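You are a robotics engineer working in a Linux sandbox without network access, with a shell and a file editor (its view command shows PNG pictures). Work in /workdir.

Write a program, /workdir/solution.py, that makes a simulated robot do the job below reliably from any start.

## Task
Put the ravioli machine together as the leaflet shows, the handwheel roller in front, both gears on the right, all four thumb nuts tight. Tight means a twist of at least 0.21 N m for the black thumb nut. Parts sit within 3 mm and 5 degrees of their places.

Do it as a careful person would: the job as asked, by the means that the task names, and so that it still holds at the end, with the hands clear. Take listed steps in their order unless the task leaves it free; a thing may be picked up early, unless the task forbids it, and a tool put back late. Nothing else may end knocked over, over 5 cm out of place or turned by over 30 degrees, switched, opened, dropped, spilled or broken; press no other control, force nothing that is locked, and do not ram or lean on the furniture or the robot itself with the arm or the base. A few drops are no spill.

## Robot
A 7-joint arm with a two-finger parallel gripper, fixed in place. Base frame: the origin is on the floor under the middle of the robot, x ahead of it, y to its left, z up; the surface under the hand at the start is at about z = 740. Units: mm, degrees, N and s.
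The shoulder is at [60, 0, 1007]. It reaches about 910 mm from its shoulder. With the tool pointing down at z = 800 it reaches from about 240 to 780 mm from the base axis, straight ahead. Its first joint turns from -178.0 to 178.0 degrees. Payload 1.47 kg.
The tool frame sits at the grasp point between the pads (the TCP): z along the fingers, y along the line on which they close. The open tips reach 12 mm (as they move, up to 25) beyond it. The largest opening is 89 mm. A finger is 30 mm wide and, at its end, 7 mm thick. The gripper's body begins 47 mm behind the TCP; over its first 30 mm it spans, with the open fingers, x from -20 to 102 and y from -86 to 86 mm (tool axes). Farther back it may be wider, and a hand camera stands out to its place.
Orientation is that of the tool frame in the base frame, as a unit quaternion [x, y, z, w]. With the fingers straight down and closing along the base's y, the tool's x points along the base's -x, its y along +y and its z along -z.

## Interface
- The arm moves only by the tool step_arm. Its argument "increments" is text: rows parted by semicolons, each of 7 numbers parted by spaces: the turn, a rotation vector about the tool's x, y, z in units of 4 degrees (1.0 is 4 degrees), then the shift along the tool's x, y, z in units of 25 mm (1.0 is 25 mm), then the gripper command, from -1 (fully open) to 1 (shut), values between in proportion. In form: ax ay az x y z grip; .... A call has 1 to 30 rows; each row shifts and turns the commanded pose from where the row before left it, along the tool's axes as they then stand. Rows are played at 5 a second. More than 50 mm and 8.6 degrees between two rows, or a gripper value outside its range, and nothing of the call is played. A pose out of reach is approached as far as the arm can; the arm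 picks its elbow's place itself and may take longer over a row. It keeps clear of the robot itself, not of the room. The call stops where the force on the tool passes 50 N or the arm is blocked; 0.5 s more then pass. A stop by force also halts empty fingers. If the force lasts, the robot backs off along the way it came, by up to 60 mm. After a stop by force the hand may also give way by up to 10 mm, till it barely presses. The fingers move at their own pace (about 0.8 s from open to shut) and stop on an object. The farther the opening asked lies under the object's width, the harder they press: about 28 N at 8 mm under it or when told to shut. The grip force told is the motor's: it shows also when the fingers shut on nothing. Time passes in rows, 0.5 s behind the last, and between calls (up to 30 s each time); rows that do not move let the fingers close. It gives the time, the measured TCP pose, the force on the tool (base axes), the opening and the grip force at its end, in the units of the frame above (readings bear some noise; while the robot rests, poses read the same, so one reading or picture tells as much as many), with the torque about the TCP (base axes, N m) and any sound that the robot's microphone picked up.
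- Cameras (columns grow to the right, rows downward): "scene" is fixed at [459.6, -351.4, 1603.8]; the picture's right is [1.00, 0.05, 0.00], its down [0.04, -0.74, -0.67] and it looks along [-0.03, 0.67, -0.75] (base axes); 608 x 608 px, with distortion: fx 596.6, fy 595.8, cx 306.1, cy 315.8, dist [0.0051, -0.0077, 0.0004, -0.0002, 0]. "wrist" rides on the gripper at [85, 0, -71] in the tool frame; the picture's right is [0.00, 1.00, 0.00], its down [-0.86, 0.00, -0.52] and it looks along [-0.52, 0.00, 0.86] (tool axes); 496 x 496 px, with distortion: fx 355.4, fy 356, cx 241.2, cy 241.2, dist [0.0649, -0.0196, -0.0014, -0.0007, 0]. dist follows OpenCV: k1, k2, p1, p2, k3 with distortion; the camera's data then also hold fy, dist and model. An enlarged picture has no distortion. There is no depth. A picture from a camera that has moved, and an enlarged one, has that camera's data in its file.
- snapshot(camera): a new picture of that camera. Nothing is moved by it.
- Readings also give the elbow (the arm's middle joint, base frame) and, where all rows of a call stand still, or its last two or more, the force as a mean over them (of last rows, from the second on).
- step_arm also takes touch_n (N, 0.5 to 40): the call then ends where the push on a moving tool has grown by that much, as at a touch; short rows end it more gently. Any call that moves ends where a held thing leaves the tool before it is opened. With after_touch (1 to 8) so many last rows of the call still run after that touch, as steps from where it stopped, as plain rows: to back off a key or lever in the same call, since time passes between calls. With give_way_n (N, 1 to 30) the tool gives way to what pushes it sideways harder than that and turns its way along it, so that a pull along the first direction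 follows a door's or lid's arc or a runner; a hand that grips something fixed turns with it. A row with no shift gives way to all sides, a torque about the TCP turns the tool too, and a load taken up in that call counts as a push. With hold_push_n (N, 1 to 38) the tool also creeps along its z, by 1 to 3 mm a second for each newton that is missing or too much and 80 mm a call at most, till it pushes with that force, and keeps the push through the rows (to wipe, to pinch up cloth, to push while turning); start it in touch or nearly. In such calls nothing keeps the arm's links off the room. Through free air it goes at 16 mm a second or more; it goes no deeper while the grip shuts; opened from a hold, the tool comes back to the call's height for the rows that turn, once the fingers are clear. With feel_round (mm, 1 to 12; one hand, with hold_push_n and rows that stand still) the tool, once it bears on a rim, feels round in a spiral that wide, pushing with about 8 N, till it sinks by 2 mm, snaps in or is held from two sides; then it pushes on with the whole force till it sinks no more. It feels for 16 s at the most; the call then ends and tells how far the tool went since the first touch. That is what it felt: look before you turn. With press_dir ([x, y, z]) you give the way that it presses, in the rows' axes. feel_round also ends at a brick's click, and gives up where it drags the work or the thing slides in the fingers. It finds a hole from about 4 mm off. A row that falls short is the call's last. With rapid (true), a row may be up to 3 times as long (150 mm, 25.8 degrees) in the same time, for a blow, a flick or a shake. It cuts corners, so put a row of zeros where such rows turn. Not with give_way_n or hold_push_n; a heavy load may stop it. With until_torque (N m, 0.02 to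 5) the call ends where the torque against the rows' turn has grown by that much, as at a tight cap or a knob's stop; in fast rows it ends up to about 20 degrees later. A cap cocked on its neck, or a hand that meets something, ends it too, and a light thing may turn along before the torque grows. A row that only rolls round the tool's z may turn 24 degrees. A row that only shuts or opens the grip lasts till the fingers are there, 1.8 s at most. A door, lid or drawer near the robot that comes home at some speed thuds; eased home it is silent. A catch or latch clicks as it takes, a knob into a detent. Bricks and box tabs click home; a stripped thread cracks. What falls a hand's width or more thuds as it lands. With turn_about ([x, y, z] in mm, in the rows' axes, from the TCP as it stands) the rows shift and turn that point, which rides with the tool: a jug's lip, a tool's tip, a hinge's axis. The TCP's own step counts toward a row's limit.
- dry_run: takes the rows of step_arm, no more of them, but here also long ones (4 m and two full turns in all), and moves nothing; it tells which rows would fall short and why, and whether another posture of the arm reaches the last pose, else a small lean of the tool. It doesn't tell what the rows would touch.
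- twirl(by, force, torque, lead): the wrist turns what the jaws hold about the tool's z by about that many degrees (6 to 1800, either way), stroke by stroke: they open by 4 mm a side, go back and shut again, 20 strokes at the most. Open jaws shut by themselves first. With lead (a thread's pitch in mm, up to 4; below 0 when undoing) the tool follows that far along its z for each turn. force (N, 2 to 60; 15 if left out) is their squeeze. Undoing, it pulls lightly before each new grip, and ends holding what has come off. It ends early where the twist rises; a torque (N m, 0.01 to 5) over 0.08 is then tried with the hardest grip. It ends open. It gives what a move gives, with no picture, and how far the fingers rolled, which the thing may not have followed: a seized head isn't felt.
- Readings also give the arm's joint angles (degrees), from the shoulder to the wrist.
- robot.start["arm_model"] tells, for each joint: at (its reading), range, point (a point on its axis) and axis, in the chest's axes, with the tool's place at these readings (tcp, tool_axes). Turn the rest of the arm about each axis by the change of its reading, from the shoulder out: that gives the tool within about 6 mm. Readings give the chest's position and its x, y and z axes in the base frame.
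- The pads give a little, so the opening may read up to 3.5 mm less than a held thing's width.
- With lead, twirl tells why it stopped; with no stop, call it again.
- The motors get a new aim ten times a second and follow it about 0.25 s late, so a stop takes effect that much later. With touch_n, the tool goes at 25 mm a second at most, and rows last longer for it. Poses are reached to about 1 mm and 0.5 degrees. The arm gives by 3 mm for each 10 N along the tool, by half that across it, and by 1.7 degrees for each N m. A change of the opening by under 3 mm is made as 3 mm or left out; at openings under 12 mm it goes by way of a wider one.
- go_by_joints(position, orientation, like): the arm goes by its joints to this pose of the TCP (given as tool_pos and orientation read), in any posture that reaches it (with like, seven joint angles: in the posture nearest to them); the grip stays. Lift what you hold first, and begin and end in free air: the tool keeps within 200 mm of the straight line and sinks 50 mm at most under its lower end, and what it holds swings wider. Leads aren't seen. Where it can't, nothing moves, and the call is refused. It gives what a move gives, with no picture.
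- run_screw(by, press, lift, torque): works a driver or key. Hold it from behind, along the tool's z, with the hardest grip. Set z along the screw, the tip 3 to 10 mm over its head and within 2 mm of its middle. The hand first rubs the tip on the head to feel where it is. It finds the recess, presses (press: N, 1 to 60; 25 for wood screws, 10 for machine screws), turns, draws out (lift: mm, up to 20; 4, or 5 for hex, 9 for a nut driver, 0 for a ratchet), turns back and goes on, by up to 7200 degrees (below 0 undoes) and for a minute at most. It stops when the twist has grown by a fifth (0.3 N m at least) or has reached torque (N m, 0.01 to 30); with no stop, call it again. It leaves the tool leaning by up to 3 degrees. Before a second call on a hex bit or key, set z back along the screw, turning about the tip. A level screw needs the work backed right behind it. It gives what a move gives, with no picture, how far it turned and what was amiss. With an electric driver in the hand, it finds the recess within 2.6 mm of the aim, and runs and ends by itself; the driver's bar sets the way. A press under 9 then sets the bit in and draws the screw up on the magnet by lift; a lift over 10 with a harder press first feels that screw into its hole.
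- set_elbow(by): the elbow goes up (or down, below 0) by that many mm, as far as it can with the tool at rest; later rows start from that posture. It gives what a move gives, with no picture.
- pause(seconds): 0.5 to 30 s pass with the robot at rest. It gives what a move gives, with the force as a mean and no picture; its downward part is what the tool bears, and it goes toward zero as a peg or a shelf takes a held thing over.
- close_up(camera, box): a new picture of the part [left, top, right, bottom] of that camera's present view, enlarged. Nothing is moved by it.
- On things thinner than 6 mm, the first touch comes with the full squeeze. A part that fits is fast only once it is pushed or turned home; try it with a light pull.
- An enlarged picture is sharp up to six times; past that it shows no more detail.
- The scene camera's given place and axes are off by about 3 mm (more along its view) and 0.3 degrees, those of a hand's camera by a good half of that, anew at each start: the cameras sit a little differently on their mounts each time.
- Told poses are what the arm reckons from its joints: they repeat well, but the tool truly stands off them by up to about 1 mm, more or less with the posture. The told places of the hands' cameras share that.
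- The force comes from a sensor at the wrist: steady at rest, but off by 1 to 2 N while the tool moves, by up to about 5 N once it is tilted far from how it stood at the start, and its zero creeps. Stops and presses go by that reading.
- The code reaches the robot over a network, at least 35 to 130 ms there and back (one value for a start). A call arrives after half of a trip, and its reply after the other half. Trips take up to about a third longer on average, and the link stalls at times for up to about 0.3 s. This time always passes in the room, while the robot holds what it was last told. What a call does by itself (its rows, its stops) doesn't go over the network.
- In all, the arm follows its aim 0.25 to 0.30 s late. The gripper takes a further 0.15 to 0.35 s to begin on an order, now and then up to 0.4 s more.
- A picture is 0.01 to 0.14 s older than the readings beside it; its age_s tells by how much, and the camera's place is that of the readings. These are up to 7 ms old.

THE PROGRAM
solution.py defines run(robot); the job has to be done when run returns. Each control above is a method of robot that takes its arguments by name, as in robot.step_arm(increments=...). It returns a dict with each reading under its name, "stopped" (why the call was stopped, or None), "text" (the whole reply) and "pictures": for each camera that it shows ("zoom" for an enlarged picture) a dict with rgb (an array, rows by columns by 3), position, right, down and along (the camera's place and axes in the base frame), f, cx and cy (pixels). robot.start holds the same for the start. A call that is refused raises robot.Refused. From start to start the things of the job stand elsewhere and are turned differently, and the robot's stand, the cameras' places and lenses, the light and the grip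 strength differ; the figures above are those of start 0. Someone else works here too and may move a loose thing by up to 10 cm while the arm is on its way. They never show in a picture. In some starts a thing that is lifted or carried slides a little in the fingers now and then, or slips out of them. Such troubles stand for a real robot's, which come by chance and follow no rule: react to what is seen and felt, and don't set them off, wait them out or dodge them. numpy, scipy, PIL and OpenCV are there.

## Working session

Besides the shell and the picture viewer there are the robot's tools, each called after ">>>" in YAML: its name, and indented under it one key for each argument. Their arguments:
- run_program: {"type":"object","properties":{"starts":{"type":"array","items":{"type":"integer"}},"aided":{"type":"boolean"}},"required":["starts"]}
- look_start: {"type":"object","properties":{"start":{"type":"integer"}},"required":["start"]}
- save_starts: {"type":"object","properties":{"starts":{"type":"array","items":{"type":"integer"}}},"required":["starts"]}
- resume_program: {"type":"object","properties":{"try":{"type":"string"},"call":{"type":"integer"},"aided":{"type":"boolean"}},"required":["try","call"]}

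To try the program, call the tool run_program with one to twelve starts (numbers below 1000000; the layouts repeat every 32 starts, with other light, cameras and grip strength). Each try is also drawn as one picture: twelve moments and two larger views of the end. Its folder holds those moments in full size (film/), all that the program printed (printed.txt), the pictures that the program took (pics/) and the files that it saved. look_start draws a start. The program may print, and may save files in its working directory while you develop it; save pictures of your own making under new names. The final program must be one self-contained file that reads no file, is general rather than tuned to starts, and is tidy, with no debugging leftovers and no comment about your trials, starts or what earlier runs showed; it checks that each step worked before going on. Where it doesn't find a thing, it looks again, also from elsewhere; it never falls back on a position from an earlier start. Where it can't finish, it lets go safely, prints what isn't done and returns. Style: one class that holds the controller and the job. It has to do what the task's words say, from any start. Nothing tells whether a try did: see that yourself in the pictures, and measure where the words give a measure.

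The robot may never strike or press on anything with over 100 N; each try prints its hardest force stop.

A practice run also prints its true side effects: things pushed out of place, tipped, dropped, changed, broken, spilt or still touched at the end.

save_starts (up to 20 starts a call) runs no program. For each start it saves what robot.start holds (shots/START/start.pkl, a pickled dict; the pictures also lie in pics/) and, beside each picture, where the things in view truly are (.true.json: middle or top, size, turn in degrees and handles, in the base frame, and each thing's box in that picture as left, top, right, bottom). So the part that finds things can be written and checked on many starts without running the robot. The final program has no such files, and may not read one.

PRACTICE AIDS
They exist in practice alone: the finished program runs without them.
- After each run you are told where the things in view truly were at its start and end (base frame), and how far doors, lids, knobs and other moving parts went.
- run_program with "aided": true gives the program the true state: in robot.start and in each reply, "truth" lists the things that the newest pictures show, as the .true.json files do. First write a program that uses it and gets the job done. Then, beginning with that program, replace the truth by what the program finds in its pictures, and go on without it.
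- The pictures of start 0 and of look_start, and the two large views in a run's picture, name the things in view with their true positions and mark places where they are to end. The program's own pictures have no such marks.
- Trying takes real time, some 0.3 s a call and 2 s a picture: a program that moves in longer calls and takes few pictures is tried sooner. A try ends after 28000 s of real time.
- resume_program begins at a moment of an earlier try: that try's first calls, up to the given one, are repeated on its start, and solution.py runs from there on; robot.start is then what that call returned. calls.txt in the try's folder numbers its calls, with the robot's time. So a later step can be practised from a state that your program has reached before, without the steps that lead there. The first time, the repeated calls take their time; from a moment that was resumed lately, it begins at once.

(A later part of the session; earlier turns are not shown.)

```bash
cd /workdir/src; cat p3_vision.py p4_arm.py
```

```text
# ---------------------------------------------------------------------------
# Vision

def make_view(picture, camera, cover):
    """A picture with its edges and colours; cover holds the solids of the hand."""
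    rgb = np.asarray(picture['rgb'], np.float32)
    soft = cv2.GaussianBlur(rgb, (0, 0), 0.8)
    tone = 100 * np.log(soft + 30)
    slopes = [cv2.Sobel(tone, -1, dx, 1 - dx, scale=1 / 8) for dx in (1, 0)]
    return Record(camera=camera, cover=cover, size=np.array(rgb.shape[1::-1]), slopes=slopes,
                  colours=colour_maps(soft), dist=picture.get('dist', np.zeros(5)),
                  focal=np.array([picture['f'], picture.get('fy', picture['f'])]),
                  centre=np.array([picture['cx'], picture['cy']]) - 0.5)


def colour_maps(rgb):
    """How much each pixel has of each colour, judged against the grey of the table."""
    pixels = rgb[::4, ::4].reshape(-1, 3)
    grey = pixels[(np.ptp(pixels, axis=1) < 0.3 * pixels.max(1)) & (pixels.max(1) > 55)]
    red, green, blue = np.moveaxis(rgb / (np.median(grey, 0) if len(grey) else 128), 2, 0) + 0.05
    light = (red + green + blue) / 3

    def ramp(value, none, full):
        return np.clip((value - none) / (full - none), 0, 1).astype(np.float32)

    plain = ramp(np.abs(red - blue) / light, 0.6, 0.35)
    warm = ramp(green / red, 0.42, 0.55)
    return {'red': ramp(green / red, 0.62, 0.45) * ramp(blue / red, 0.7, 0.5),
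            'blue': ramp(red / blue, 0.7, 0.5),
            'yellow': warm * ramp(blue / green, 0.68, 0.48),
            'wood': warm * ramp(blue / red, 0.75, 0.6),
            'white': plain * ramp(light, 1.0, 1.35),
            'black': plain * ramp(light, 0.9, 0.6)}


def project(view, points):
    """Pixels of the points, and which of them fall into the picture."""
    local = apply(inverse(view.camera), points)
    x, y = (local[:, :2] / np.maximum(local[:, 2:], 1)).T
    k1, k2, p1, p2, k3 = view.dist
    r2 = np.minimum(x * x + y * y, 1.5)
    gain = 1 + r2 * (k1 + r2 * (k2 + r2 * k3))
    pixels = np.c_[x * gain + 2 * p1 * x * y + p2 * (r2 + 2 * x * x),
                   y * gain + 2 * p2 * x * y + p1 * (r2 + 2 * y * y)] * view.focal + view.centre
    return pixels, (local[:, 2] > 20) & ((pixels > 4) & (pixels < view.size - 5)).all(1)


def ray(view, pixel):
    return unit(view.camera[:3, :3] @ np.r_[(pixel - view.centre) / view.focal, 1])


def pick(image, pixels):
    pixels = np.asarray(pixels, np.float32)
    return cv2.remap(image, pixels[..., 0], pixels[..., 1], cv2.INTER_LINEAR,
                     borderMode=cv2.BORDER_REPLICATE)


def outline(form, eye):
    """Edge points of a shape that it does not hide itself, seen from the eye (its own axes)."""
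    points, ways = [form.points], [form.ways]
    for start, end, radius in form.tubes:
        axis = unit(np.subtract(end, start))
        toward = np.cross(np.cross(axis, eye - start), axis)
        lean = min(radius / (np.linalg.norm(toward) + 1e-9), 1)
        for side in SIDES:
            out = unit(toward) * lean + side * np.cross(axis, unit(toward)) * np.sqrt(1 - lean ** 2)
            more = samples(np.array([[start, end]]) + radius * out, form.spacing)
            points.append(more[0])
            ways.append(more[1])
    points, ways = np.vstack(points), np.vstack(ways)
    keep = ~hidden(form.walls, points, eye, -0.5) & (np.abs((unit(eye - points) * ways).sum(1)) < 0.97)
    return points[keep], ways[keep]


def in_sight(view, points, others):
    seen = project(view, points)[1]
    eye = view.camera[:3, 3]
    seen[seen] = ~(hidden(view.cover, points[seen], eye, 1.0) | hidden(others, points[seen], eye, -0.3))
    return seen


def in_the_way(view, form, pose, solids):
    """Those of the solids that could hide a part of the shape."""
    eye = view.camera[:3, 3]
    middle = apply(pose, form.points.mean(0))
    size = np.linalg.norm(form.points - form.points.mean(0), axis=1).max()
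    way = middle - eye
    part = np.clip((solids[:, :3] - eye) @ way / (way @ way), 0, 1)
    off = np.linalg.norm(solids[:, :3] - eye - part[:, None] * way, axis=1)
    return solids[off < size + np.linalg.norm(solids[:, 12:15], axis=1)]


def visible_edges(view, form, pose, others):
    points, ways = outline(form, apply(inverse(pose), view.camera[:3, 3]))
    seen = in_sight(view, apply(pose, points), in_the_way(view, form, pose, others))
    return points[seen], ways[seen]


def edge_offsets(view, points, ways, reach):
    """For each edge point: how many pixels away the picture has such an edge, how sure
    that is, and the pixels per mm that a move of the point makes toward it."""
    pixels = project(view, points)[0]
    tangent = unit(project(view, points + 0.2 * ways)[0] - pixels)
    normal = np.c_[-tangent[:, 1], tangent[:, 0]]
    steps = np.arange(-reach - 0.5, reach + 0.6, 0.5)
    line = pixels[:, None] + normal[:, None] * steps[:, None]
    gx, gy = (pick(slope, line) for slope in view.slopes)
    across, lengthwise = (np.linalg.norm(gx * way[:, None, :1] + gy * way[:, None, 1:], axis=2)
                          for way in (normal, tangent))
    strength = np.maximum(across - 1.2 * lengthwise, 0)[:, 1:-1]
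    peak = (across[:, 1:-1] >= across[:, 2:]) & (across[:, 1:-1] > across[:, :-2])
    merit = peak * np.sqrt(strength) * np.exp(-(steps[1:-1] / reach) ** 2)
    rows, best = np.arange(len(points)), merit.argmax(1)
    before, at, after = (across[rows, best + k] for k in range(3))
    offset = steps[best + 1] + 0.25 * np.clip((before - after) / np.minimum(before - 2 * at + after, -1e-6), -2, 2)
    sure = np.clip((strength * peak)[rows, best] / 6 - 0.25, 0, 1)
    local = apply(inverse(view.camera), points)
    pull = np.c_[normal, -(normal * local[:, :2]).sum(1) / local[:, 2]] * view.focal[0] / local[:, 2:]
    return offset, sure, pull @ view.camera[:3, :3].T


def sensitivity(points, pull, basis):
    """Pixels per mm and per degree of a move along and about the axes of the basis."""
    spin = np.radians(np.cross(points - basis[:3, 3], pull))
    return np.c_[pull @ basis[:3, :3], spin @ basis[:3, :3]]


def nudge(step):
    return shift(*step[:3]) @ turn(step[3:], 1)


def robust_step(rows, offsets, sure, stiffness, so_far, reach):
    """The least-squares step, with little weight on edges that belong to something else."""
    step = np.zeros(len(stiffness))
    for scale in np.maximum(0.5, reach * 0.6 ** np.arange(1, 7)):
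        weight = sure / (1 + ((offsets - rows @ step) / scale) ** 2)
        step = np.linalg.solve(rows.T @ (rows * weight[:, None]) + np.diag(stiffness),
                               rows.T @ (weight * offsets) - stiffness * so_far)
    return step


def fit(form, pose, views, others, slack, basis=None, reaches=(6, 4, 3, 2, 2)):
    """Fit a shape to the pictures.  slack tells how far it may be off along and about the
    axes of the basis (the base's axes at its origin, if left out)."""
    basis = shift(*pose[:3, 3]) if basis is None else basis
    in_basis = inverse(basis) @ pose
    stiffness = 3 / np.maximum(slack, 1e-3) ** 2
    total = np.zeros(6)
    for count, reach in enumerate(reaches):
        if count in (0, 2):
            edges = [(view, *visible_edges(view, form, pose, others)) for view in views]
        found = []
        for view, points, ways in edges:
            if len(points):
                points = apply(pose, points)
                offsets, sure, pull = edge_offsets(view, points, ways @ pose[:3, :3].T, reach)
                found.append((sensitivity(points, pull, basis @ shift(*total[:3])), offsets, sure))
        if not found:
            break
        total += robust_step(*map(np.concatenate, zip(*found)), stiffness, total, reach)
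        pose = basis @ nudge(total) @ in_basis
    return pose


def balance(ways):
    """Weights that let the few edges across a long part count beside the many along it."""
    group = np.abs(ways).argmax(1)
    weights = (np.bincount(group)[group] + 0.03 * len(ways)) ** -0.6
    return weights / weights.mean()


def judge(form, pose, views, others):
    """How well the pictures bear out a shape at this pose: the share of its edges and of its
    colours that is there, and how much of it is in sight (1 for a whole view from above)."""
    edges, colours = [np.empty(0)], [np.empty(0)]
    for view in views:
        points, ways = visible_edges(view, form, pose, others)
        if not len(points):
            continue
        offsets, sure, pull = edge_offsets(view, apply(pose, points), ways @ pose[:3, :3].T, 3)
        allowed = np.maximum(1.2, 0.7 * np.linalg.norm(pull, axis=1))
        edges.append(balance(ways) * sure * np.exp(-0.5 * (offsets / allowed) ** 2))
        eye = apply(inverse(pose), view.camera[:3, 3])
        for name, skin in form.skins.items():
            skin = apply(pose, skin[~hidden(form.walls, skin, eye, -1.2)])
            skin = skin[in_sight(view, skin, in_the_way(view, form, pose, others))]
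            if len(skin):
                colours.append(pick(view.colours[name], project(view, skin)[0][:, None])[:, 0])
    edges, colours = np.concatenate(edges), np.concatenate(colours)
    return Record(edges=edges.sum() / max(len(edges), 1),
                  colour=colours.mean() if len(colours) else 1.0,
                  seen=len(edges) / len(outline(form, 500 * Z)[0]))


def open_pixels(view, others):
    """1 where neither the hand nor one of the other solids is in the picture."""
    mask = np.ones(view.size[::-1], np.float32)
    for solid in np.vstack([view.cover, others]):
        corners = surface(solid, solid[12] if solid[15] else 200, -0.5)
        corners = corners[apply(inverse(view.camera), corners)[:, 2] > 15]
        if len(corners) > 2:
            pixels = np.clip(project(view, corners)[0], -4000, 4000)
            cv2.fillConvexPoly(mask, cv2.convexHull(pixels.round().astype(np.int32)), 0)
    return mask


BINS = 12


def evidence(views, masks, grid, colours):
    """For a level grid of points: how much the pictures show an edge running each of BINS
    ways there, and each of the colours."""
    size = grid.shape[:2]
    total, weight = np.zeros((BINS + len(colours), *size), np.float32), np.zeros(size, np.float32)
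    angles = np.arange(BINS) * np.pi / BINS
    for view, mask in zip(views, masks):
        pixels, inside = project(view, grid.reshape(-1, 3))
        pixels, inside = pixels.reshape(*size, 2).astype(np.float32), inside.reshape(size)
        seen = pick(mask, pixels) * inside
        if not seen.any():
            continue
        gx, gy = (pick(slope, pixels) for slope in view.slopes)
        per_y, per_x = (unit(step).astype(np.float32) for step in np.gradient(pixels, axis=(0, 1)))
        dx, dy = (gx * per[..., :1] + gy * per[..., 1:] for per in (per_x, per_y))
        xx, xy, yy = (dx * dx).sum(2), (dx * dy).sum(2), (dy * dy).sum(2)
        power = xx + yy + 1e-6
        sure = np.clip(np.sqrt(power) / 7 - 0.25, 0, 1)
        for index, angle in enumerate(angles):
            sin, cos = np.float32(np.sin(angle)), np.float32(np.cos(angle))
            share = (xx * sin * sin - 2 * xy * sin * cos + yy * cos * cos) / power
            total[index] += seen * sure * np.clip(5 * share - 3.7, 0, 1)
        for index, name in enumerate(colours):
            total[BINS + index] += seen * pick(view.colours[name], pixels)
        weight += seen
    total /= weight + 0.1
    clutter = total[:BINS].mean(0)
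    for layer in total[:BINS]:
        layer[:] = cv2.dilate(layer, np.ones((2, 2))) * 0.5 + 0.5 * cv2.dilate(layer, np.ones((3, 3))) - 0.7 * clutter
    return total


def probes_of(form, rest):
    """What to look for where: (point, an edge's heading or a colour's name, weight).
    Around a coloured body, its colour counts against it."""
    eye = apply(inverse(rest), 3000 * Z)
    points, ways = outline(form, eye)
    points, ways = apply(rest, points), ways @ rest[:3, :3].T
    flat = np.flatnonzero(np.abs(ways[:, 2]) < 0.5)
    shares = np.cumsum(balance(ways[flat])) / len(flat)
    chosen = flat[np.searchsorted(shares, np.linspace(0.005, 0.995, 100))]
    probes = [(points[index], np.arctan2(ways[index, 1], ways[index, 0]), times / 100)
              for index, times in zip(*np.unique(chosen, return_counts=True))]
    skins = {name: apply(rest, skin[~hidden(form.walls, skin, eye, -1.2)])
             for name, skin in form.skins.items()}
    for name, skin in skins.items():
        if len(skin):
            weight = 0.5 * len(skin) / sum(map(len, skins.values()))
            some = skin[::max(1, len(skin) // 25)]
            probes += [(point, name, weight / len(some)) for point in some]
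            xs, ys, _ = np.linspace(skin.min(0) - 9, skin.max(0) + 9, 3).T
            probes += [(np.array([xs[i], ys[j], skin[:, 2].max()]), name, -weight / 10)
                       for i, j in np.ndindex(3, 3) if (i, j) != (1, 1)]
    return probes


def search(form, rest, views, others, area, headings, count, cell):
    """The likeliest poses of a shape that lies as rest says.  area is a pose on the table
    with the limits of x and y in its axes."""
    origin, *limits = area
    probes, names = probes_of(form, rest), list(form.skins)
    rim = int(max(np.hypot(*point[:2]) for point, _, _ in probes) / cell) + 2
    x, y = (low + cell * np.arange(-rim, (high - low) // cell + rim + 1) for low, high in limits)
    plane = apply(origin, np.stack(np.broadcast_arrays(x, y[:, None], 0), -1))
    masks = [open_pixels(view, others) for view in views]
    heights = np.array([point[2] for point, _, _ in probes])
    storeys = np.round(heights / (2.5 * cell))
    layers = {storey: evidence(views, masks, plane + heights[storeys == storey].mean() * Z, names)
              for storey in set(storeys)}

    rows, columns = len(y) - 2 * rim, len(x) - 2 * rim
    best, best_heading = np.full((rows, columns), -1, np.float32), np.zeros((rows, columns))
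    for heading in headings:
        spin = turn(Z, heading)[:2, :2] / cell
        score = np.zeros((rows, columns), np.float32)
        for (point, what, weight), storey in zip(probes, storeys):
            index = (BINS + names.index(what) if isinstance(what, str)
                     else round((what + np.radians(heading)) / np.pi * BINS) % BINS)
            column, row = (round(value) + rim for value in spin @ point[:2])
            cv2.scaleAdd(layers[storey][index, row:row + rows, column:column + columns],
                         weight, score, score)
        best_heading[score > best] = heading
        best = np.maximum(best, score)

    found = []
    for _ in range(count):
        row, column = np.unravel_index(best.argmax(), best.shape)
        found.append((best[row, column], origin @ shift(x[column + rim], y[row + rim])
                      @ turn(Z, best_heading[row, column]) @ rest))
        cv2.circle(best, (int(column), int(row)), 6, -1, -1)
    return found


def calibrate(views, sightings):
    """The frame's pose and the error of the camera's mount, from views on all sides and the
    pose that the frame seems to have in each."""
    form, total, pose = SHAPES['frame'], np.zeros(12), sightings[0]
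    stiffness = 3 / np.array([20, 20, 0.05, 0.001, 0.001, 5, 2, 2, 3, 0.25, 0.25, 0.25]) ** 2
    for reach in (40, 6, 4, 3, 2, 2, 2):
        found = []
        for view, sighting in zip(views, sightings):
            view = Record(**{**vars(view), 'camera': view.camera @ nudge(total[6:])})
            local, ways = visible_edges(view, form, pose, solids_of([]))
            points = apply(pose, local)
            offsets, sure, pull = edge_offsets(view, points, ways @ pose[:3, :3].T, reach)
            if reach > 6:
                offsets = ((apply(sighting, local) - points) * pull).sum(1)
            rows = np.c_[sensitivity(points, pull, pose), -sensitivity(points, pull, view.camera)]
            found.append((rows, offsets, sure))
        total += robust_step(*map(np.concatenate, zip(*found)), stiffness, total, reach)
        pose = sightings[0] @ nudge(total[:6])
    return pose, nudge(total[6:])

# ---------------------------------------------------------------------------
# The arm's kinematics, for many postures at once

def make_arm(start):
    model = start['arm_model']
    chest = pose_of(start['chest axes'], start['chest position'])
    arm = Record(at=np.array(model['at']), limits=np.array(model['range']),
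                 points=apply(chest, model['point']), axes=unit(model['axis']) @ chest[:3, :3].T,
                 tool=tool_pose(start))
    arm.shoulder = arm.points[1]
    arm.links = np.linalg.norm(np.diff(arm.points[[1, 3, 5]], axis=0), axis=1)
    arm.stretch = arm.links.sum()
    return arm


def tool_pose(reply):
    return pose_of(Rotation.from_quat(reply['orientation']).as_matrix().T, reply['tool_pos'])


def forward(arm, joints):
    """Tool poses, and a point and the axis of each joint."""
    link = np.tile(np.eye(4), (len(joints), 1, 1))
    points, axes = [], []
    for point, axis, angle in zip(arm.points, arm.axes, np.radians(joints - arm.at).T):
        points.append(link[:, :3, :3] @ point + link[:, :3, 3])
        axes.append(link[:, :3, :3] @ axis)
        twist = np.zeros((4, 4))
        twist[:3, :3], twist[:3, 3] = np.cross(np.eye(3), axis), np.cross(point, axis)
        link = link @ (np.eye(4) + np.sin(angle)[:, None, None] * twist
                       + (1 - np.cos(angle))[:, None, None] * (twist @ twist))
    return link @ arm.tool, np.stack(points, 1), np.stack(axes, 1)


def rough_postures(arm, poses):
    """Joint angles that would reach the poses if the tool leaned only in the arm's plane.
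    For a level tool the forearm turns over, which keeps the wrist above the hand."""
    flange = poses[:, :3, 3] - 247 * poses[:, :3, 2] - arm.shoulder
    bearing = np.arctan2(flange[:, 1], flange[:, 0])
    outward = poses[:, 0, 2] * np.cos(bearing) + poses[:, 1, 2] * np.sin(bearing)
    leftward = poses[:, 1, 2] * np.cos(bearing) - poses[:, 0, 2] * np.sin(bearing)
    is_level = poses[:, 2, 2] > -0.17
    lean = np.where(is_level, -np.pi / 2, np.arctan2(outward, -poses[:, 2, 2]))
    out = np.hypot(flange[:, 0], flange[:, 1]) - 76 * np.cos(lean)
    up = flange[:, 2] - 76 * np.sin(lean)
    upper, lower = arm.links
    bend = np.arccos(((out**2 + up**2 - upper**2 - lower**2) / (2 * upper * lower)).clip(-1, 0.97))
    shoulder = np.arctan2(out, up) - np.arctan2(lower * np.sin(bend), upper + lower * np.cos(bend))
    joints = np.zeros((len(poses), 7))
    joints[:, [0, 1, 3]] = np.degrees(np.c_[bearing, shoulder, bend]) + (0, -10, 23)
    joints[:, 4] = is_level * np.degrees(np.arctan2(leftward, -outward))
    joints[:, 5] = np.where(is_level, 90, 180 - np.degrees(lean) - joints[:, 1] - joints[:, 3])
    rest = inverse(forward(arm, joints)[0]) @ poses
    joints[:, 6] = np.degrees(np.arctan2(rest[:, 1, 0] - rest[:, 0, 1], rest[:, 0, 0] + rest[:, 1, 1]))
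    return joints


def postures(arm, poses, near=None):
    """Joint angles for the tool poses, near these or else with the elbow upright; NaN where
    there are none."""
    joints = rough_postures(arm, poses) if near is None else np.full((len(poses), 7), near, float)
    free, busy = [0, 1, 3, 4, 5, 6], np.arange(len(poses))
    for _ in range(25):
        tool, points, axes = forward(arm, joints[busy])
        error = np.c_[poses[busy, :3, 3] - tool[:, :3, 3],
                      5 * rotation_vector(poses[busy] @ inverse(tool))]
        swept = np.radians(np.cross(axes, tool[:, None, :3, 3] - points))
        slope = np.concatenate([swept, 5 * axes], 2)[:, free]
        step = np.linalg.solve(slope @ slope.transpose(0, 2, 1) + 0.02 * np.eye(6),
                               slope @ error[..., None])[..., 0]
        joints[np.ix_(busy, free)] += step / np.maximum(1, np.abs(step).max(1, keepdims=True) / 25)
        busy = busy[np.abs(error).max(1) > 0.5]
        if not len(busy):
            break
    if near is None:
        joints[:, 6] = (joints[:, 6] + 180) % 360 - 180
    joints[busy] = np.nan
    return joints


def stretch(arm, joints):
    """How far the wrist is from the shoulder."""
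    return np.linalg.norm(forward(arm, joints)[1][:, 5] - arm.shoulder, axis=1)


def strain(arm, joints):
    """How awkward each posture is; infinite where the arm should not take it."""
    known = np.nan_to_num(joints)
    reach = stretch(arm, known)
    _, shoulder, _, elbow, forearm, wrist, roll = known.T
    spare = np.minimum(known - arm.limits[:, 0], arm.limits[:, 1] - known)

    def beyond(value, easy, hard):
        return np.maximum((value - easy) / (hard - easy), 0) ** 2

    cost = np.abs(roll) / 200 + 2 * (
        beyond(np.abs(roll), 110, 160) + beyond(np.abs(forearm), 45, 110)
        + beyond(np.abs(wrist), 35, 10) + beyond(-wrist, 50, 85) + beyond(-shoulder, 30, 65)
        + beyond(elbow, 145, 170) + beyond(reach, arm.stretch - 50, arm.stretch - 10))
    fine = ((spare[:, :6].min(1) > 8) & (spare[:, 6] > 15) & ((np.abs(forearm) < 125) | (wrist > 25))
            & (reach < arm.stretch - 6) & ~np.isnan(joints).any(1))
    return np.where(fine, cost, np.inf)


def arm_spheres(arm, joints):
    """Spheres that cover the forearm and the wrist."""
    tool, points, _ = forward(arm, joints)
    elbow, wrist, top = points[:, 3], points[:, 5], tool[:, :3, 3] - 247 * tool[:, :3, 2]
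    centres = [elbow + part * (wrist - elbow) for part in np.linspace(0, 1, 8)]
    return np.stack(centres + [(wrist + top) / 2, top], 1), np.array([70.0] * 8 + [60, 50])
```

```bash
cd /workdir/src; cat p5_kit.py p6_plan.py
```

```text
# ---------------------------------------------------------------------------
# The kit: how each thing lies, how it can be held, and where it goes

def spins(axis, count):
    return [turn(axis, 360 * index / count) for index in range(count)]


def pinch(edge, closing, entry, width, bites, offsets=(0,), steepest=60, cost=0.0, firm=True):
    """Grips on a body of this width, entered from the middle of one of its edges.  The fingers'
    foremost corner goes as deep as the bite; the first bite is the best.  A grip that is not
    firm will only do for moving the part to a better spot."""
    base = pose_of([np.cross(closing, entry), closing, entry], edge)
    pitches = range(-steepest, steepest + 1, 15)
    grips = []
    for bite, offset, pitch, flip in itertools.product(bites, offsets, pitches, spins(Z, 2)):
        sin = np.sin(np.radians(pitch))
        tips = base @ shift(offset + 15.5 * sin, 0, bite - 16 * abs(sin)) @ turn(Y, pitch) @ flip
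        grips.append(Record(
            tool=tips @ shift(z=-fingertip(width)), width=width, firm=firm,
            cost=cost + abs(pitch) / 18 + abs(bite - bites[0]) / 6 + abs(offset) / 20))
    return grips


def roll_over(edge, down, aside, width):
    """Slanting grips to roll a part over one of its edges.  The fingers stay clear of the two
    faces that meet there, which look down and aside."""
    grips = []
    for angle, flip in itertools.product(np.radians((30, 45, 60)), spins(Z, 2)):
        sin, cos, closing = np.sin(angle), np.cos(angle), np.cross(down, aside)
        entry = cos * down + sin * aside
        tips = edge - (2.5 + 16 * sin) * down - (2.5 + 16 * cos) * aside
        tool = pose_of([np.cross(closing, entry), closing, entry], tips) @ flip
        grips.append(Record(tool=tool @ shift(z=-fingertip(width)), width=width, firm=False, cost=3))
    return grips


def askew(size, rest, shallow=(4,)):
    """Grips from above, at any heading, on a block of this size that lies as rest says."""
    length, breadth, height = np.abs(rest[:3, :3]) @ size
    grips = []
    for spin in spins(Z, 24)[:12]:
        width = round(np.abs(spin[:2, 0]) @ (length, breadth))
        grips += pinch(apply(rest, size[2] / 2 * Z) + height / 2 * Z, spin[:3, 0], -Z, width,
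                       height - np.array(shallow), cost=2, firm=False)
    for grip in grips:
        grip.tool = inverse(rest) @ grip.tool
    return grips


def lying(kind, axis, *angles):
    """A part turned by each of these angles and set down on the table."""
    points = np.vstack([surface(solid, 2) for solid in SHAPES[kind].solids])
    poses = []
    for angle in angles:
        turned = apply(turn(axis, angle), points)
        poses.append(shift(*-turned[:, :2].mean(0), -turned[:, 2].min()) @ turn(axis, angle))
    return poses


BEARING_RESTS = [np.eye(4), shift(z=22) @ turn(X, 180), shift(-11, 0, 12.5) @ turn(Y, 90),
                 shift(0, 11, 16.5) @ turn(X, 90)]
NUT_RESTS = [np.eye(4), shift(z=19) @ turn(X, 180),
             shift(0, 12, 13.4) @ turn(X, 90) @ turn(Z, 22.5)]


def bearing_grips():
    grips = pinch(11 * Z + 16.5 * Y, X, -Y, 25, (19, 14), cost=1)
    grips += pinch(11 * Z + 12.5 * X, Y, -X, 33, (19,), cost=2)
    for edge, entry in ((22 * Z, -Z), (0 * Z, Z)):
        grips += pinch(edge, X, entry, 25, (14, 17, 11, 8)) + pinch(edge, Y, entry, 33, (17, 14))
        grips += roll_over(22 * Z - edge + 16.5 * Y, entry, Y, 25)
        grips += roll_over(22 * Z - edge + 12.5 * X, entry, X, 33)
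    for rest in BEARING_RESTS:
        grips += askew((25, 33, 22), rest, (4, 9) if rest[2, 2] > 0.9 else (4,))
    return grips


def roller_grips():
    return pinch(0 * Z, Y, -Z, 52, (14, 9, 5), (0, -20, 20), 30)


def guard_grips():
    grips = pinch(50 * Z, Y, -Z, 4, (12, 17, 9), (0, -25, 25, -50, 50))
    for steepest in (7, 30):
        grips += pinch(25 * Z + 2 * Y, Z, -Y, 50, (3.2,), (0, -35, 35, -68, 68), steepest, cost=4)
    return grips


def bar_grips():
    return (pinch(12 * Z, X, -Z, 24, (8.5,), (0, -20, 20, -40, 40), 45)
            + pinch(28 * Z, Y, -Z, 8, (14,), steepest=45, cost=5)
            + pinch((12, 0, 6), Z, -X, 12, (10,), (-23, 23, -40, 40), 45, firm=False))


def nut_grips():
    """The pads bear on two lobes each.  To be turned, a nut is held along its axis."""
    closing, other = turn(Z, 22.5)[:3, :2].T
    on_its_side = askew((27, 27, 19), NUT_RESTS[2] @ turn(Z, -22.5))
    for grip in on_its_side:
        grip.tool = turn(Z, -22.5) @ grip.tool
    return (on_its_side + pinch(19 * Z, closing, -Z, 27, (15,), steepest=0)
            + pinch(19 * Z, closing, -Z, 27, (15, 11), firm=False)
            + pinch(0 * Z, closing, Z, 27, (15,), firm=False)
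            + pinch(12 * Z + 13.4 * other, closing, -other, 27, (20,), cost=1, firm=False)
            + roll_over(13.4 * other, -Z, other, 27) + roll_over(19 * Z + 13.4 * other, Z, other, 27))


def pan_grips():
    return (pinch((0, 73.5, 20), Y, -Z, 3, (13, 16), (0, -20, 20, -40, 40), 45)
            + pinch((63.5, 0, 20), X, -Z, 3, (13, 16), (0, -20, 20, -40, 40), 45))


def hopper_grips():
    slant = unit((0, -11.5, -64.4))
    return (pinch(65 * Z, Y, -Z, 56, (20,), (0, -20, 20))
            + pinch((0, 26.5, 65), np.cross(X, slant), slant, 3, (18,), (0, -20, 20), cost=1)
            + pinch((51.5, 0, 65), X, -Z, 3, (15,), cost=2)
            + pinch((0, 15, 0), np.cross(X, slant), -slant, 3, (18,), steepest=30, firm=False)
            + pinch((0, 14, 1.5), Z, -Y, 3, (18,), (-76, 76), 45, firm=False))


def kit(count, headings, cell, height=0, grips=(), twins=spins(Z, 2), rests=(np.eye(4),),
        leans=(), brinks=(), squeeze=8, drop=0, landing=(0, 0, 0), rocks=(0,), button=None):
    """count, headings, cell, height: how many there are, and how to search for them.
    twins: turns that leave the part as it is.  rests: how it can lie on the table.
    leans: how it can lean on other things.
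    brinks: how it can be set on an edge, to topple the right way up.
    squeeze: how far under its width the jaws are told to go while they carry it.
    drop: how far it may slide into its seat after the fingers let go.
    landing: where it is let go, from its seat.  rocks: how the pads may lean to it.
    button: where a finger can press it down."""
    return Record(count=count, headings=headings, cell=cell, usual=shift(z=height), grips=grips,
                  twins=np.array(twins), rests=list(rests), leans=list(leans), brinks=list(brinks),
                  squeeze=squeeze, drop=drop, landing=shift(*landing), rocks=rocks, button=button)


def bearing_kit(**more):
    return kit(4, range(0, 180, 10), 1.5, grips=bearing_grips(), squeeze=4, rests=BEARING_RESTS,
               rocks=(0, -5, 5, -10, 10, -15, 15), **more)


def roller_kit():
    return kit(1, range(0, 360, 3), 2.5, 36, roller_grips(), spins(X, 48), [shift(z=26)], drop=3,
               button=(0, 0, 25))


KIT = {
    'frame': kit(1, range(0, 180, 2), 3.0),
    'leaflet': kit(1, range(-30, 31, 2), 4.0),
    'handwheel roller': roller_kit(),
    'plain roller': roller_kit(),
    'cradle': kit(1, range(0, 180, 3), 2.5),
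    'guard': kit(2, range(0, 180, 2), 2.0, 6, guard_grips(), drop=15, button=(0, 0, 49),
                 rocks=(0, -4, 4, -7, 7, -10, 10, -13, 13, -17, 17),
                 rests=[np.eye(4), shift(0, 25, 2) @ turn(X, 90)], leans=lying('guard', X, 30, 60)),
    'rack': kit(1, range(0, 180, 4), 2.5),
    'pan': kit(1, range(0, 180, 3), 2.5, grips=pan_grips(), landing=(0, -22, 4)),
    'hopper': kit(1, range(0, 180, 3), 2.0, grips=hopper_grips(), brinks=lying('hopper', X, 130),
                  rests=lying('hopper', X, 0, 80, 180), leans=lying('hopper', X, 30, 58)),
    'bar': kit(2, range(0, 180, 3), 2.0, grips=bar_grips(), button=(0, 0, 27),
               rests=lying('bar', Y, 0, 90, 120), brinks=lying('bar', Y, 48)),
    'blue bearing': bearing_kit(drop=16, button=(0, 0, 21)),
    'white bearing': bearing_kit(),
    'nut': kit(4, range(0, 45, 11), 1.5, grips=nut_grips(), twins=spins(Z, 8), squeeze=4,
               landing=(0, 0, 8), rests=NUT_RESTS)}


def corners(y, z):
    return [shift(85 * side, y * end, z) for side in SIDES for end in (1, -1)]


# The leaflet's steps, in the frame's axes: x to the right, y to the back.
STEPS = [('pan', [shift(z=8)]),
         ('white bearing', corners(26.5, 76)),
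         ('plain roller', [shift(0, 26.5, 98)]),
         ('handwheel roller', [shift(0, -26.5, 98)]),
         ('blue bearing', corners(26.5, 98)),
         ('guard', [shift(0, 60, 68), shift(0, -60, 68)]),
         ('bar', [shift(-85, 0, 120), shift(85, 0, 120)]),
         ('nut', corners(60, 132)),
         ('hopper', [shift(z=132)])]


# ---------------------------------------------------------------------------
# Planning

RETREATS = (90.0, 60.0, 35.0)
LIFT = 45.0
REGRIP = 7.0
LEAST_GAP = 0.7
FREE_AIR = 25.0
FLOOR = box(both(2000), both(2000), (0, TABLE))
LEAFLET_ROOM = box(both(350), (170, 500), (0, 310))
# Moves into free air: up, back along the fingers, toward the robot, and leaning outward.
STEPS_OUT = np.array([step for step in itertools.product(
    (0, 25, 55, 95, 150, 220), (0, 45, 100), (0, 35, 80, -40, -90), (0, 15, 35, -20, -45))
    if abs(step[2]) <= step[0] + step[1]])


def raised_floor(height):
    return moved(FLOOR, shift(z=height))


def raised(pose, height):
    return shift(z=height) @ pose


def gaps_at(solids, hull, poses, most=30.0):
    """The gap between a hull and the solids at each of the poses."""
    poses = np.asarray(poses)
    centres, radii = hull
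    points = centres @ poses[:, :3, :3].transpose(0, 2, 1) + poses[:, None, :3, 3]
    low, high = points.min((0, 1)), points.max((0, 1))
    reach = (high - low) / 2 + extents(solids) + most + radii.max()
    near = np.abs(solids[:, :3] - (low + high) / 2) < reach
    return clearances(solids[near.all(1)], points, radii, most)


def free_height(solids, hull, pose, margin):
    """How far over the pose the hull is clear of the solids for good."""
    heights = np.arange(0, 200, 4.0)
    tight = gaps_at(solids, hull, [raised(pose, height) for height in heights], margin) < margin
    return heights[tight].max(initial=0) + 4


def standoff(arm, tool):
    """The pose drawn back along the fingers, as far as the arm easily can."""
    poses = np.array([tool @ shift(z=-back) for back in RETREATS])
    fine = np.isfinite(strain(arm, postures(arm, poses)))
    return poses[fine.argmax() if fine.any() else -1]


def stepped_out(arm, pose, step):
    lift, back, pull, lean = step
    inward = unit((arm.shoulder - pose[:3, 3]) * (1, 1, 0))
    result = turn(np.cross(Z, inward), lean) @ pose
    result[:3, 3] = pose[:3, 3] + lift * Z - back * pose[:3, 2] + pull * inward
    return result


def exits(arm, solids, hull, pose, posture):
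    """Poses in free air that a straight move joins to this one: a few at a time, ever farther."""
    def margins(poses):
        joints = postures(arm, np.array(poses), posture)
        known = np.nan_to_num(joints)
        spare = np.where(np.isnan(joints[:, 0]), -np.inf, arm.stretch - stretch(arm, known))
        return joints, np.c_[gaps_at(solids, hull, poses), spare,
                             clearances(solids, *arm_spheres(arm, known))]

    least = np.minimum(margins([pose])[1][0] - 1, (10, 4, 5))
    lengths = np.abs(STEPS_OUT) @ (1, 1.5, 1.2, 4)
    for low, high in itertools.pairwise((-1, 0, 30, 60, 100, 160, 230, 320, 450, 800)):
        chosen = np.flatnonzero((low < lengths) & (lengths <= high))
        chosen = chosen[np.argsort((lengths - 1.1 * STEPS_OUT[:, 0])[chosen])]
        poses = [stepped_out(arm, pose, step) for step in STEPS_OUT[chosen]]
        joints, room = margins(poses)
        easy = np.isfinite(strain(arm, joints))
        clear = (index for index in np.flatnonzero((room > (FREE_AIR, 4, 5)).all(1))
                 if (margins([stepped_out(arm, pose, part * STEPS_OUT[chosen[index]])
                              for part in np.linspace(0.1, 0.9, 7)])[1] >= least).all())
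        yield [Record(pose=poses[index], joints=joints[index], easy=easy[index],
                      length=lengths[chosen[index]]) for index in itertools.islice(clear, 2)]


def free_swing(arm, solids, hull, first, last, margin):
    line = np.linspace(first, last, int(np.abs(last - first).max() / 3) + 2)
    return (clearances(solids, *arm_spheres(arm, line)).min() > margin - 15
            and gaps_at(solids, hull, forward(arm, line)[0]).min() > margin)


def way_between(arm, solids, hull, pose, goal, joints):
    """The nearest exits from the pose and from the goal that a free swing of the joints links."""
    starts, ends, last = [], [], postures(arm, goal[None])[0]
    if np.isnan(last).any():
        return None
    for new_starts, new_ends in zip(exits(arm, solids, hull, pose, joints),
                                    exits(arm, solids, hull, goal, last)):
        new_ends = [end for end in new_ends if end.easy]
        starts += new_starts
        pairs = [*itertools.product(starts, new_ends), *itertools.product(new_starts, ends)]
        ends += new_ends
        for start, end in sorted(pairs, key=lambda pair: pair[0].length + pair[1].length):
            if free_swing(arm, solids, hull, start.joints, end.joints, FREE_AIR - 5):
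                return start, end
    return None


def way_out(solids, kind, pose):
    """The level move that best gets a part out from under or beside the solids."""
    def room(slide):
        poses = [shift(*share * slide) @ pose for share in (0.15, 0.4, 0.7, 1)]
        gaps = gaps_at(solids, SHAPES[kind].hull, poses)
        return gaps.mean() + 3 * gaps.min()

    return max((50 * spin[:3, 0] + 4 * Z for spin in spins(Z, 16)), key=room)


def make_place(arm, kind, pose, is_seat=False, rocks=(0,), slide=0 * Z):
    """All ways to hold a part at this pose, with what each asks of the arm.  Rows are the
    part's twins and leans, columns its grips; check_hold adds the cost of a tight squeeze.
    slide: how the part is moved before it is lifted."""
    grips = KIT[kind].grips
    pads = shift(z=18)
    leans = np.array([pads @ turn(X, angle) @ inverse(pads) for angle in rocks])
    tools = pose @ KIT[kind].twins[:, None, None] @ np.array([grip.tool for grip in grips])
    tools = (tools @ leans[:, None]).reshape(-1, len(grips), 4, 4)
    cost, rocked = np.full(tools.shape[:2], np.inf), np.tile(np.abs(rocks), len(KIT[kind].twins))
    maybe, over = tools[..., 2, 2] < -0.3, LIFT
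    stays_cocked = [grip.firm and grip.width > 10 for grip in grips]
    maybe[np.ix_(rocked > 0, stays_cocked)] = False
    if is_seat:
        maybe = (tools[..., 2, 2] < 0.05) & [grip.firm for grip in grips]
        over = min(70, TABLE + 165 - pose[2, 3])
    for lift, back, share in ((0, 0, 0.5), (0, RETREATS[-1], 0.25), (over, 0, 0.25)):
        more = strain(arm, postures(arm, raised(tools[maybe], lift) @ shift(z=-back)))
        cost[maybe] = np.nan_to_num(cost[maybe], posinf=0) + share * more
        maybe = np.isfinite(cost)
    cost += rocked[:, None] ** 1.5 / 2
    return Record(kind=kind, pose=pose, is_seat=is_seat, slide=slide, tools=tools, cost=cost,
                  holds={})


def opening_for(place, grip):
    return max(grip.width + 6, 13) if place.is_seat else max(grip.width + 10, 20)


def hand_gaps(solids, opening, tools):
    """The hand's gap at each pose; the table, whose height is well known, may come closer."""
    centres, radii = hull = hand_shape(opening).hull
    tools = np.asarray(tools)
    lowest = (tools[:, 2, :3] @ centres.T - radii).min(1) + tools[:, 2, 3]
    return np.minimum(gaps_at(solids, hull, tools, 10), 2 * (lowest - TABLE))


def check_hold(arm, solids, place, grip, tool):
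    """The cost of the squeeze that the hand gets into here, and how far over the place it has
    to let go."""
    opening = opening_for(place, grip)
    drops = np.arange(KIT[place.kind].drop * place.is_seat, -1, -1.5).clip(0)
    if hand_gaps(solids, opening, [raised(tool, drops[0])])[0] < LEAST_GAP:
        return np.inf, 0
    gaps = np.minimum.accumulate(hand_gaps(solids, opening, [raised(tool, drop) for drop in drops]))
    costs = np.where(gaps < LEAST_GAP, np.inf, 4 * np.exp(-gaps / 2.5) + 0.2 * drops)
    backward = np.array([tool @ shift(z=-back) for back in (0, 12, *RETREATS)])
    part = moved(SHAPES[place.kind].solids, place.pose)
    spare = min(gaps_at(part, hand_shape(opening).hull, backward, 5).min(),
                clearances(solids, *arm_spheres(arm, postures(arm, tool[None])))[0])
    for index in sorted({0, costs.argmin()}, reverse=True) if spare > LEAST_GAP else []:
        slid = shift(*place.slide) @ tool
        upward = [raised(slid, drops[index] + lift) for lift in (12, 28, 48, 70, 100)]
        gap = min(spare, hand_gaps(solids, opening, raised(backward[1:], drops[index])).min(),
                  hand_gaps(solids, grip.width, upward).min())
        if gap > LEAST_GAP:
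            return costs[index] + 2 * np.exp(-gap), drops[index]
    return np.inf, 0


def best_route(source, stages, seat):
    """The cheapest way from the source to the seat, laid down three times at most: its cost, and
    the place and grip of each taking and laying."""
    effort = np.array([grip.cost for grip in KIT[seat.kind].grips])
    table = np.array([stage.cost.min(0) for stage in stages])
    held, laid = [source.cost.min(0) + effort], []
    for _ in range(3 if stages else 0):
        laid.append(held[-1] + table)
        held.append((laid[-1].min(1)[:, None] + table).min(0) + effort + REGRIP)
    totals = np.array(held) + seat.cost.min(0)
    regrips, grip = np.unravel_index(totals.argmin(), totals.shape)
    route = [(seat, grip)]
    for costs in laid[:regrips][::-1]:
        stage = (costs.min(1) + table[:, grip]).argmin()
        route += [(stages[stage], grip), (stages[stage], costs[stage].argmin())]
        grip = route[-1][1]
    return totals.min(), [(source, grip)] + route[::-1]


def plan(arm, solids, source, stages, seat, limit=np.inf):
    """The cost of the best route whose holds are all clear, and its first taking and laying."""
    while True:
        cost, route = best_route(source, stages, seat)
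        if cost >= limit:
            return np.inf, None, None
        holds = [(place, (place.cost[:, grip].argmin(), grip)) for place, grip in route]
        unchecked = [(place, key) for place, key in holds if key not in place.holds]
        if not unchecked:
            return (cost, *(place.holds[key] for place, key in holds[:2]))
        place, key = unchecked[-1 if unchecked[-1][0] is seat else 0]
        grip, tool = KIT[place.kind].grips[key[1]], place.tools[key]
        more, drop = check_hold(arm, solids, place, grip, tool)
        place.cost[key] += more
        twin = KIT[place.kind].twins[key[0] * len(KIT[place.kind].twins) // len(place.tools)]
        place.holds[key] = Record(
            grip=grip, tool=tool, drop=drop, is_seat=place.is_seat, slide=place.slide,
            place=place.pose @ twin, opening=opening_for(place, grip))


def stages_for(arm, solids, kind, region):
    """Free places on the table, inside the outline region, to lay a part down and grip anew."""
    xs, ys = (np.arange(low, high, 25.0) for low, high in zip(region.min(0), region.max(0)))
    spots = np.array([(x, y, TABLE + 8) for x in xs for y in ys
                      if cv2.pointPolygonTest(region, (x, y), False) > 0])
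    size = np.linalg.norm(SHAPES[kind].hull[0][:, :2], axis=1).max()
    merit = (clearances(solids, spots[:, None], 0.0, size + 70)
             - 0.15 * np.abs(np.linalg.norm(spots[:, :2] - arm.shoulder[:2], axis=1) - 520))
    poses = []
    for _ in range(3):
        x, y, _ = spots[merit.argmax()]
        merit[np.hypot(spots[:, 0] - x, spots[:, 1] - y) < 100] = -np.inf
        poses += [shift(x, y, TABLE) @ spin @ rest for spin in spins(Z, 10)
                  for rest in KIT[kind].rests + KIT[kind].brinks]
    free = gaps_at(solids, SHAPES[kind].hull, poses) > 10
    return [make_place(arm, kind, pose) for pose in itertools.compress(poses, free)]
```

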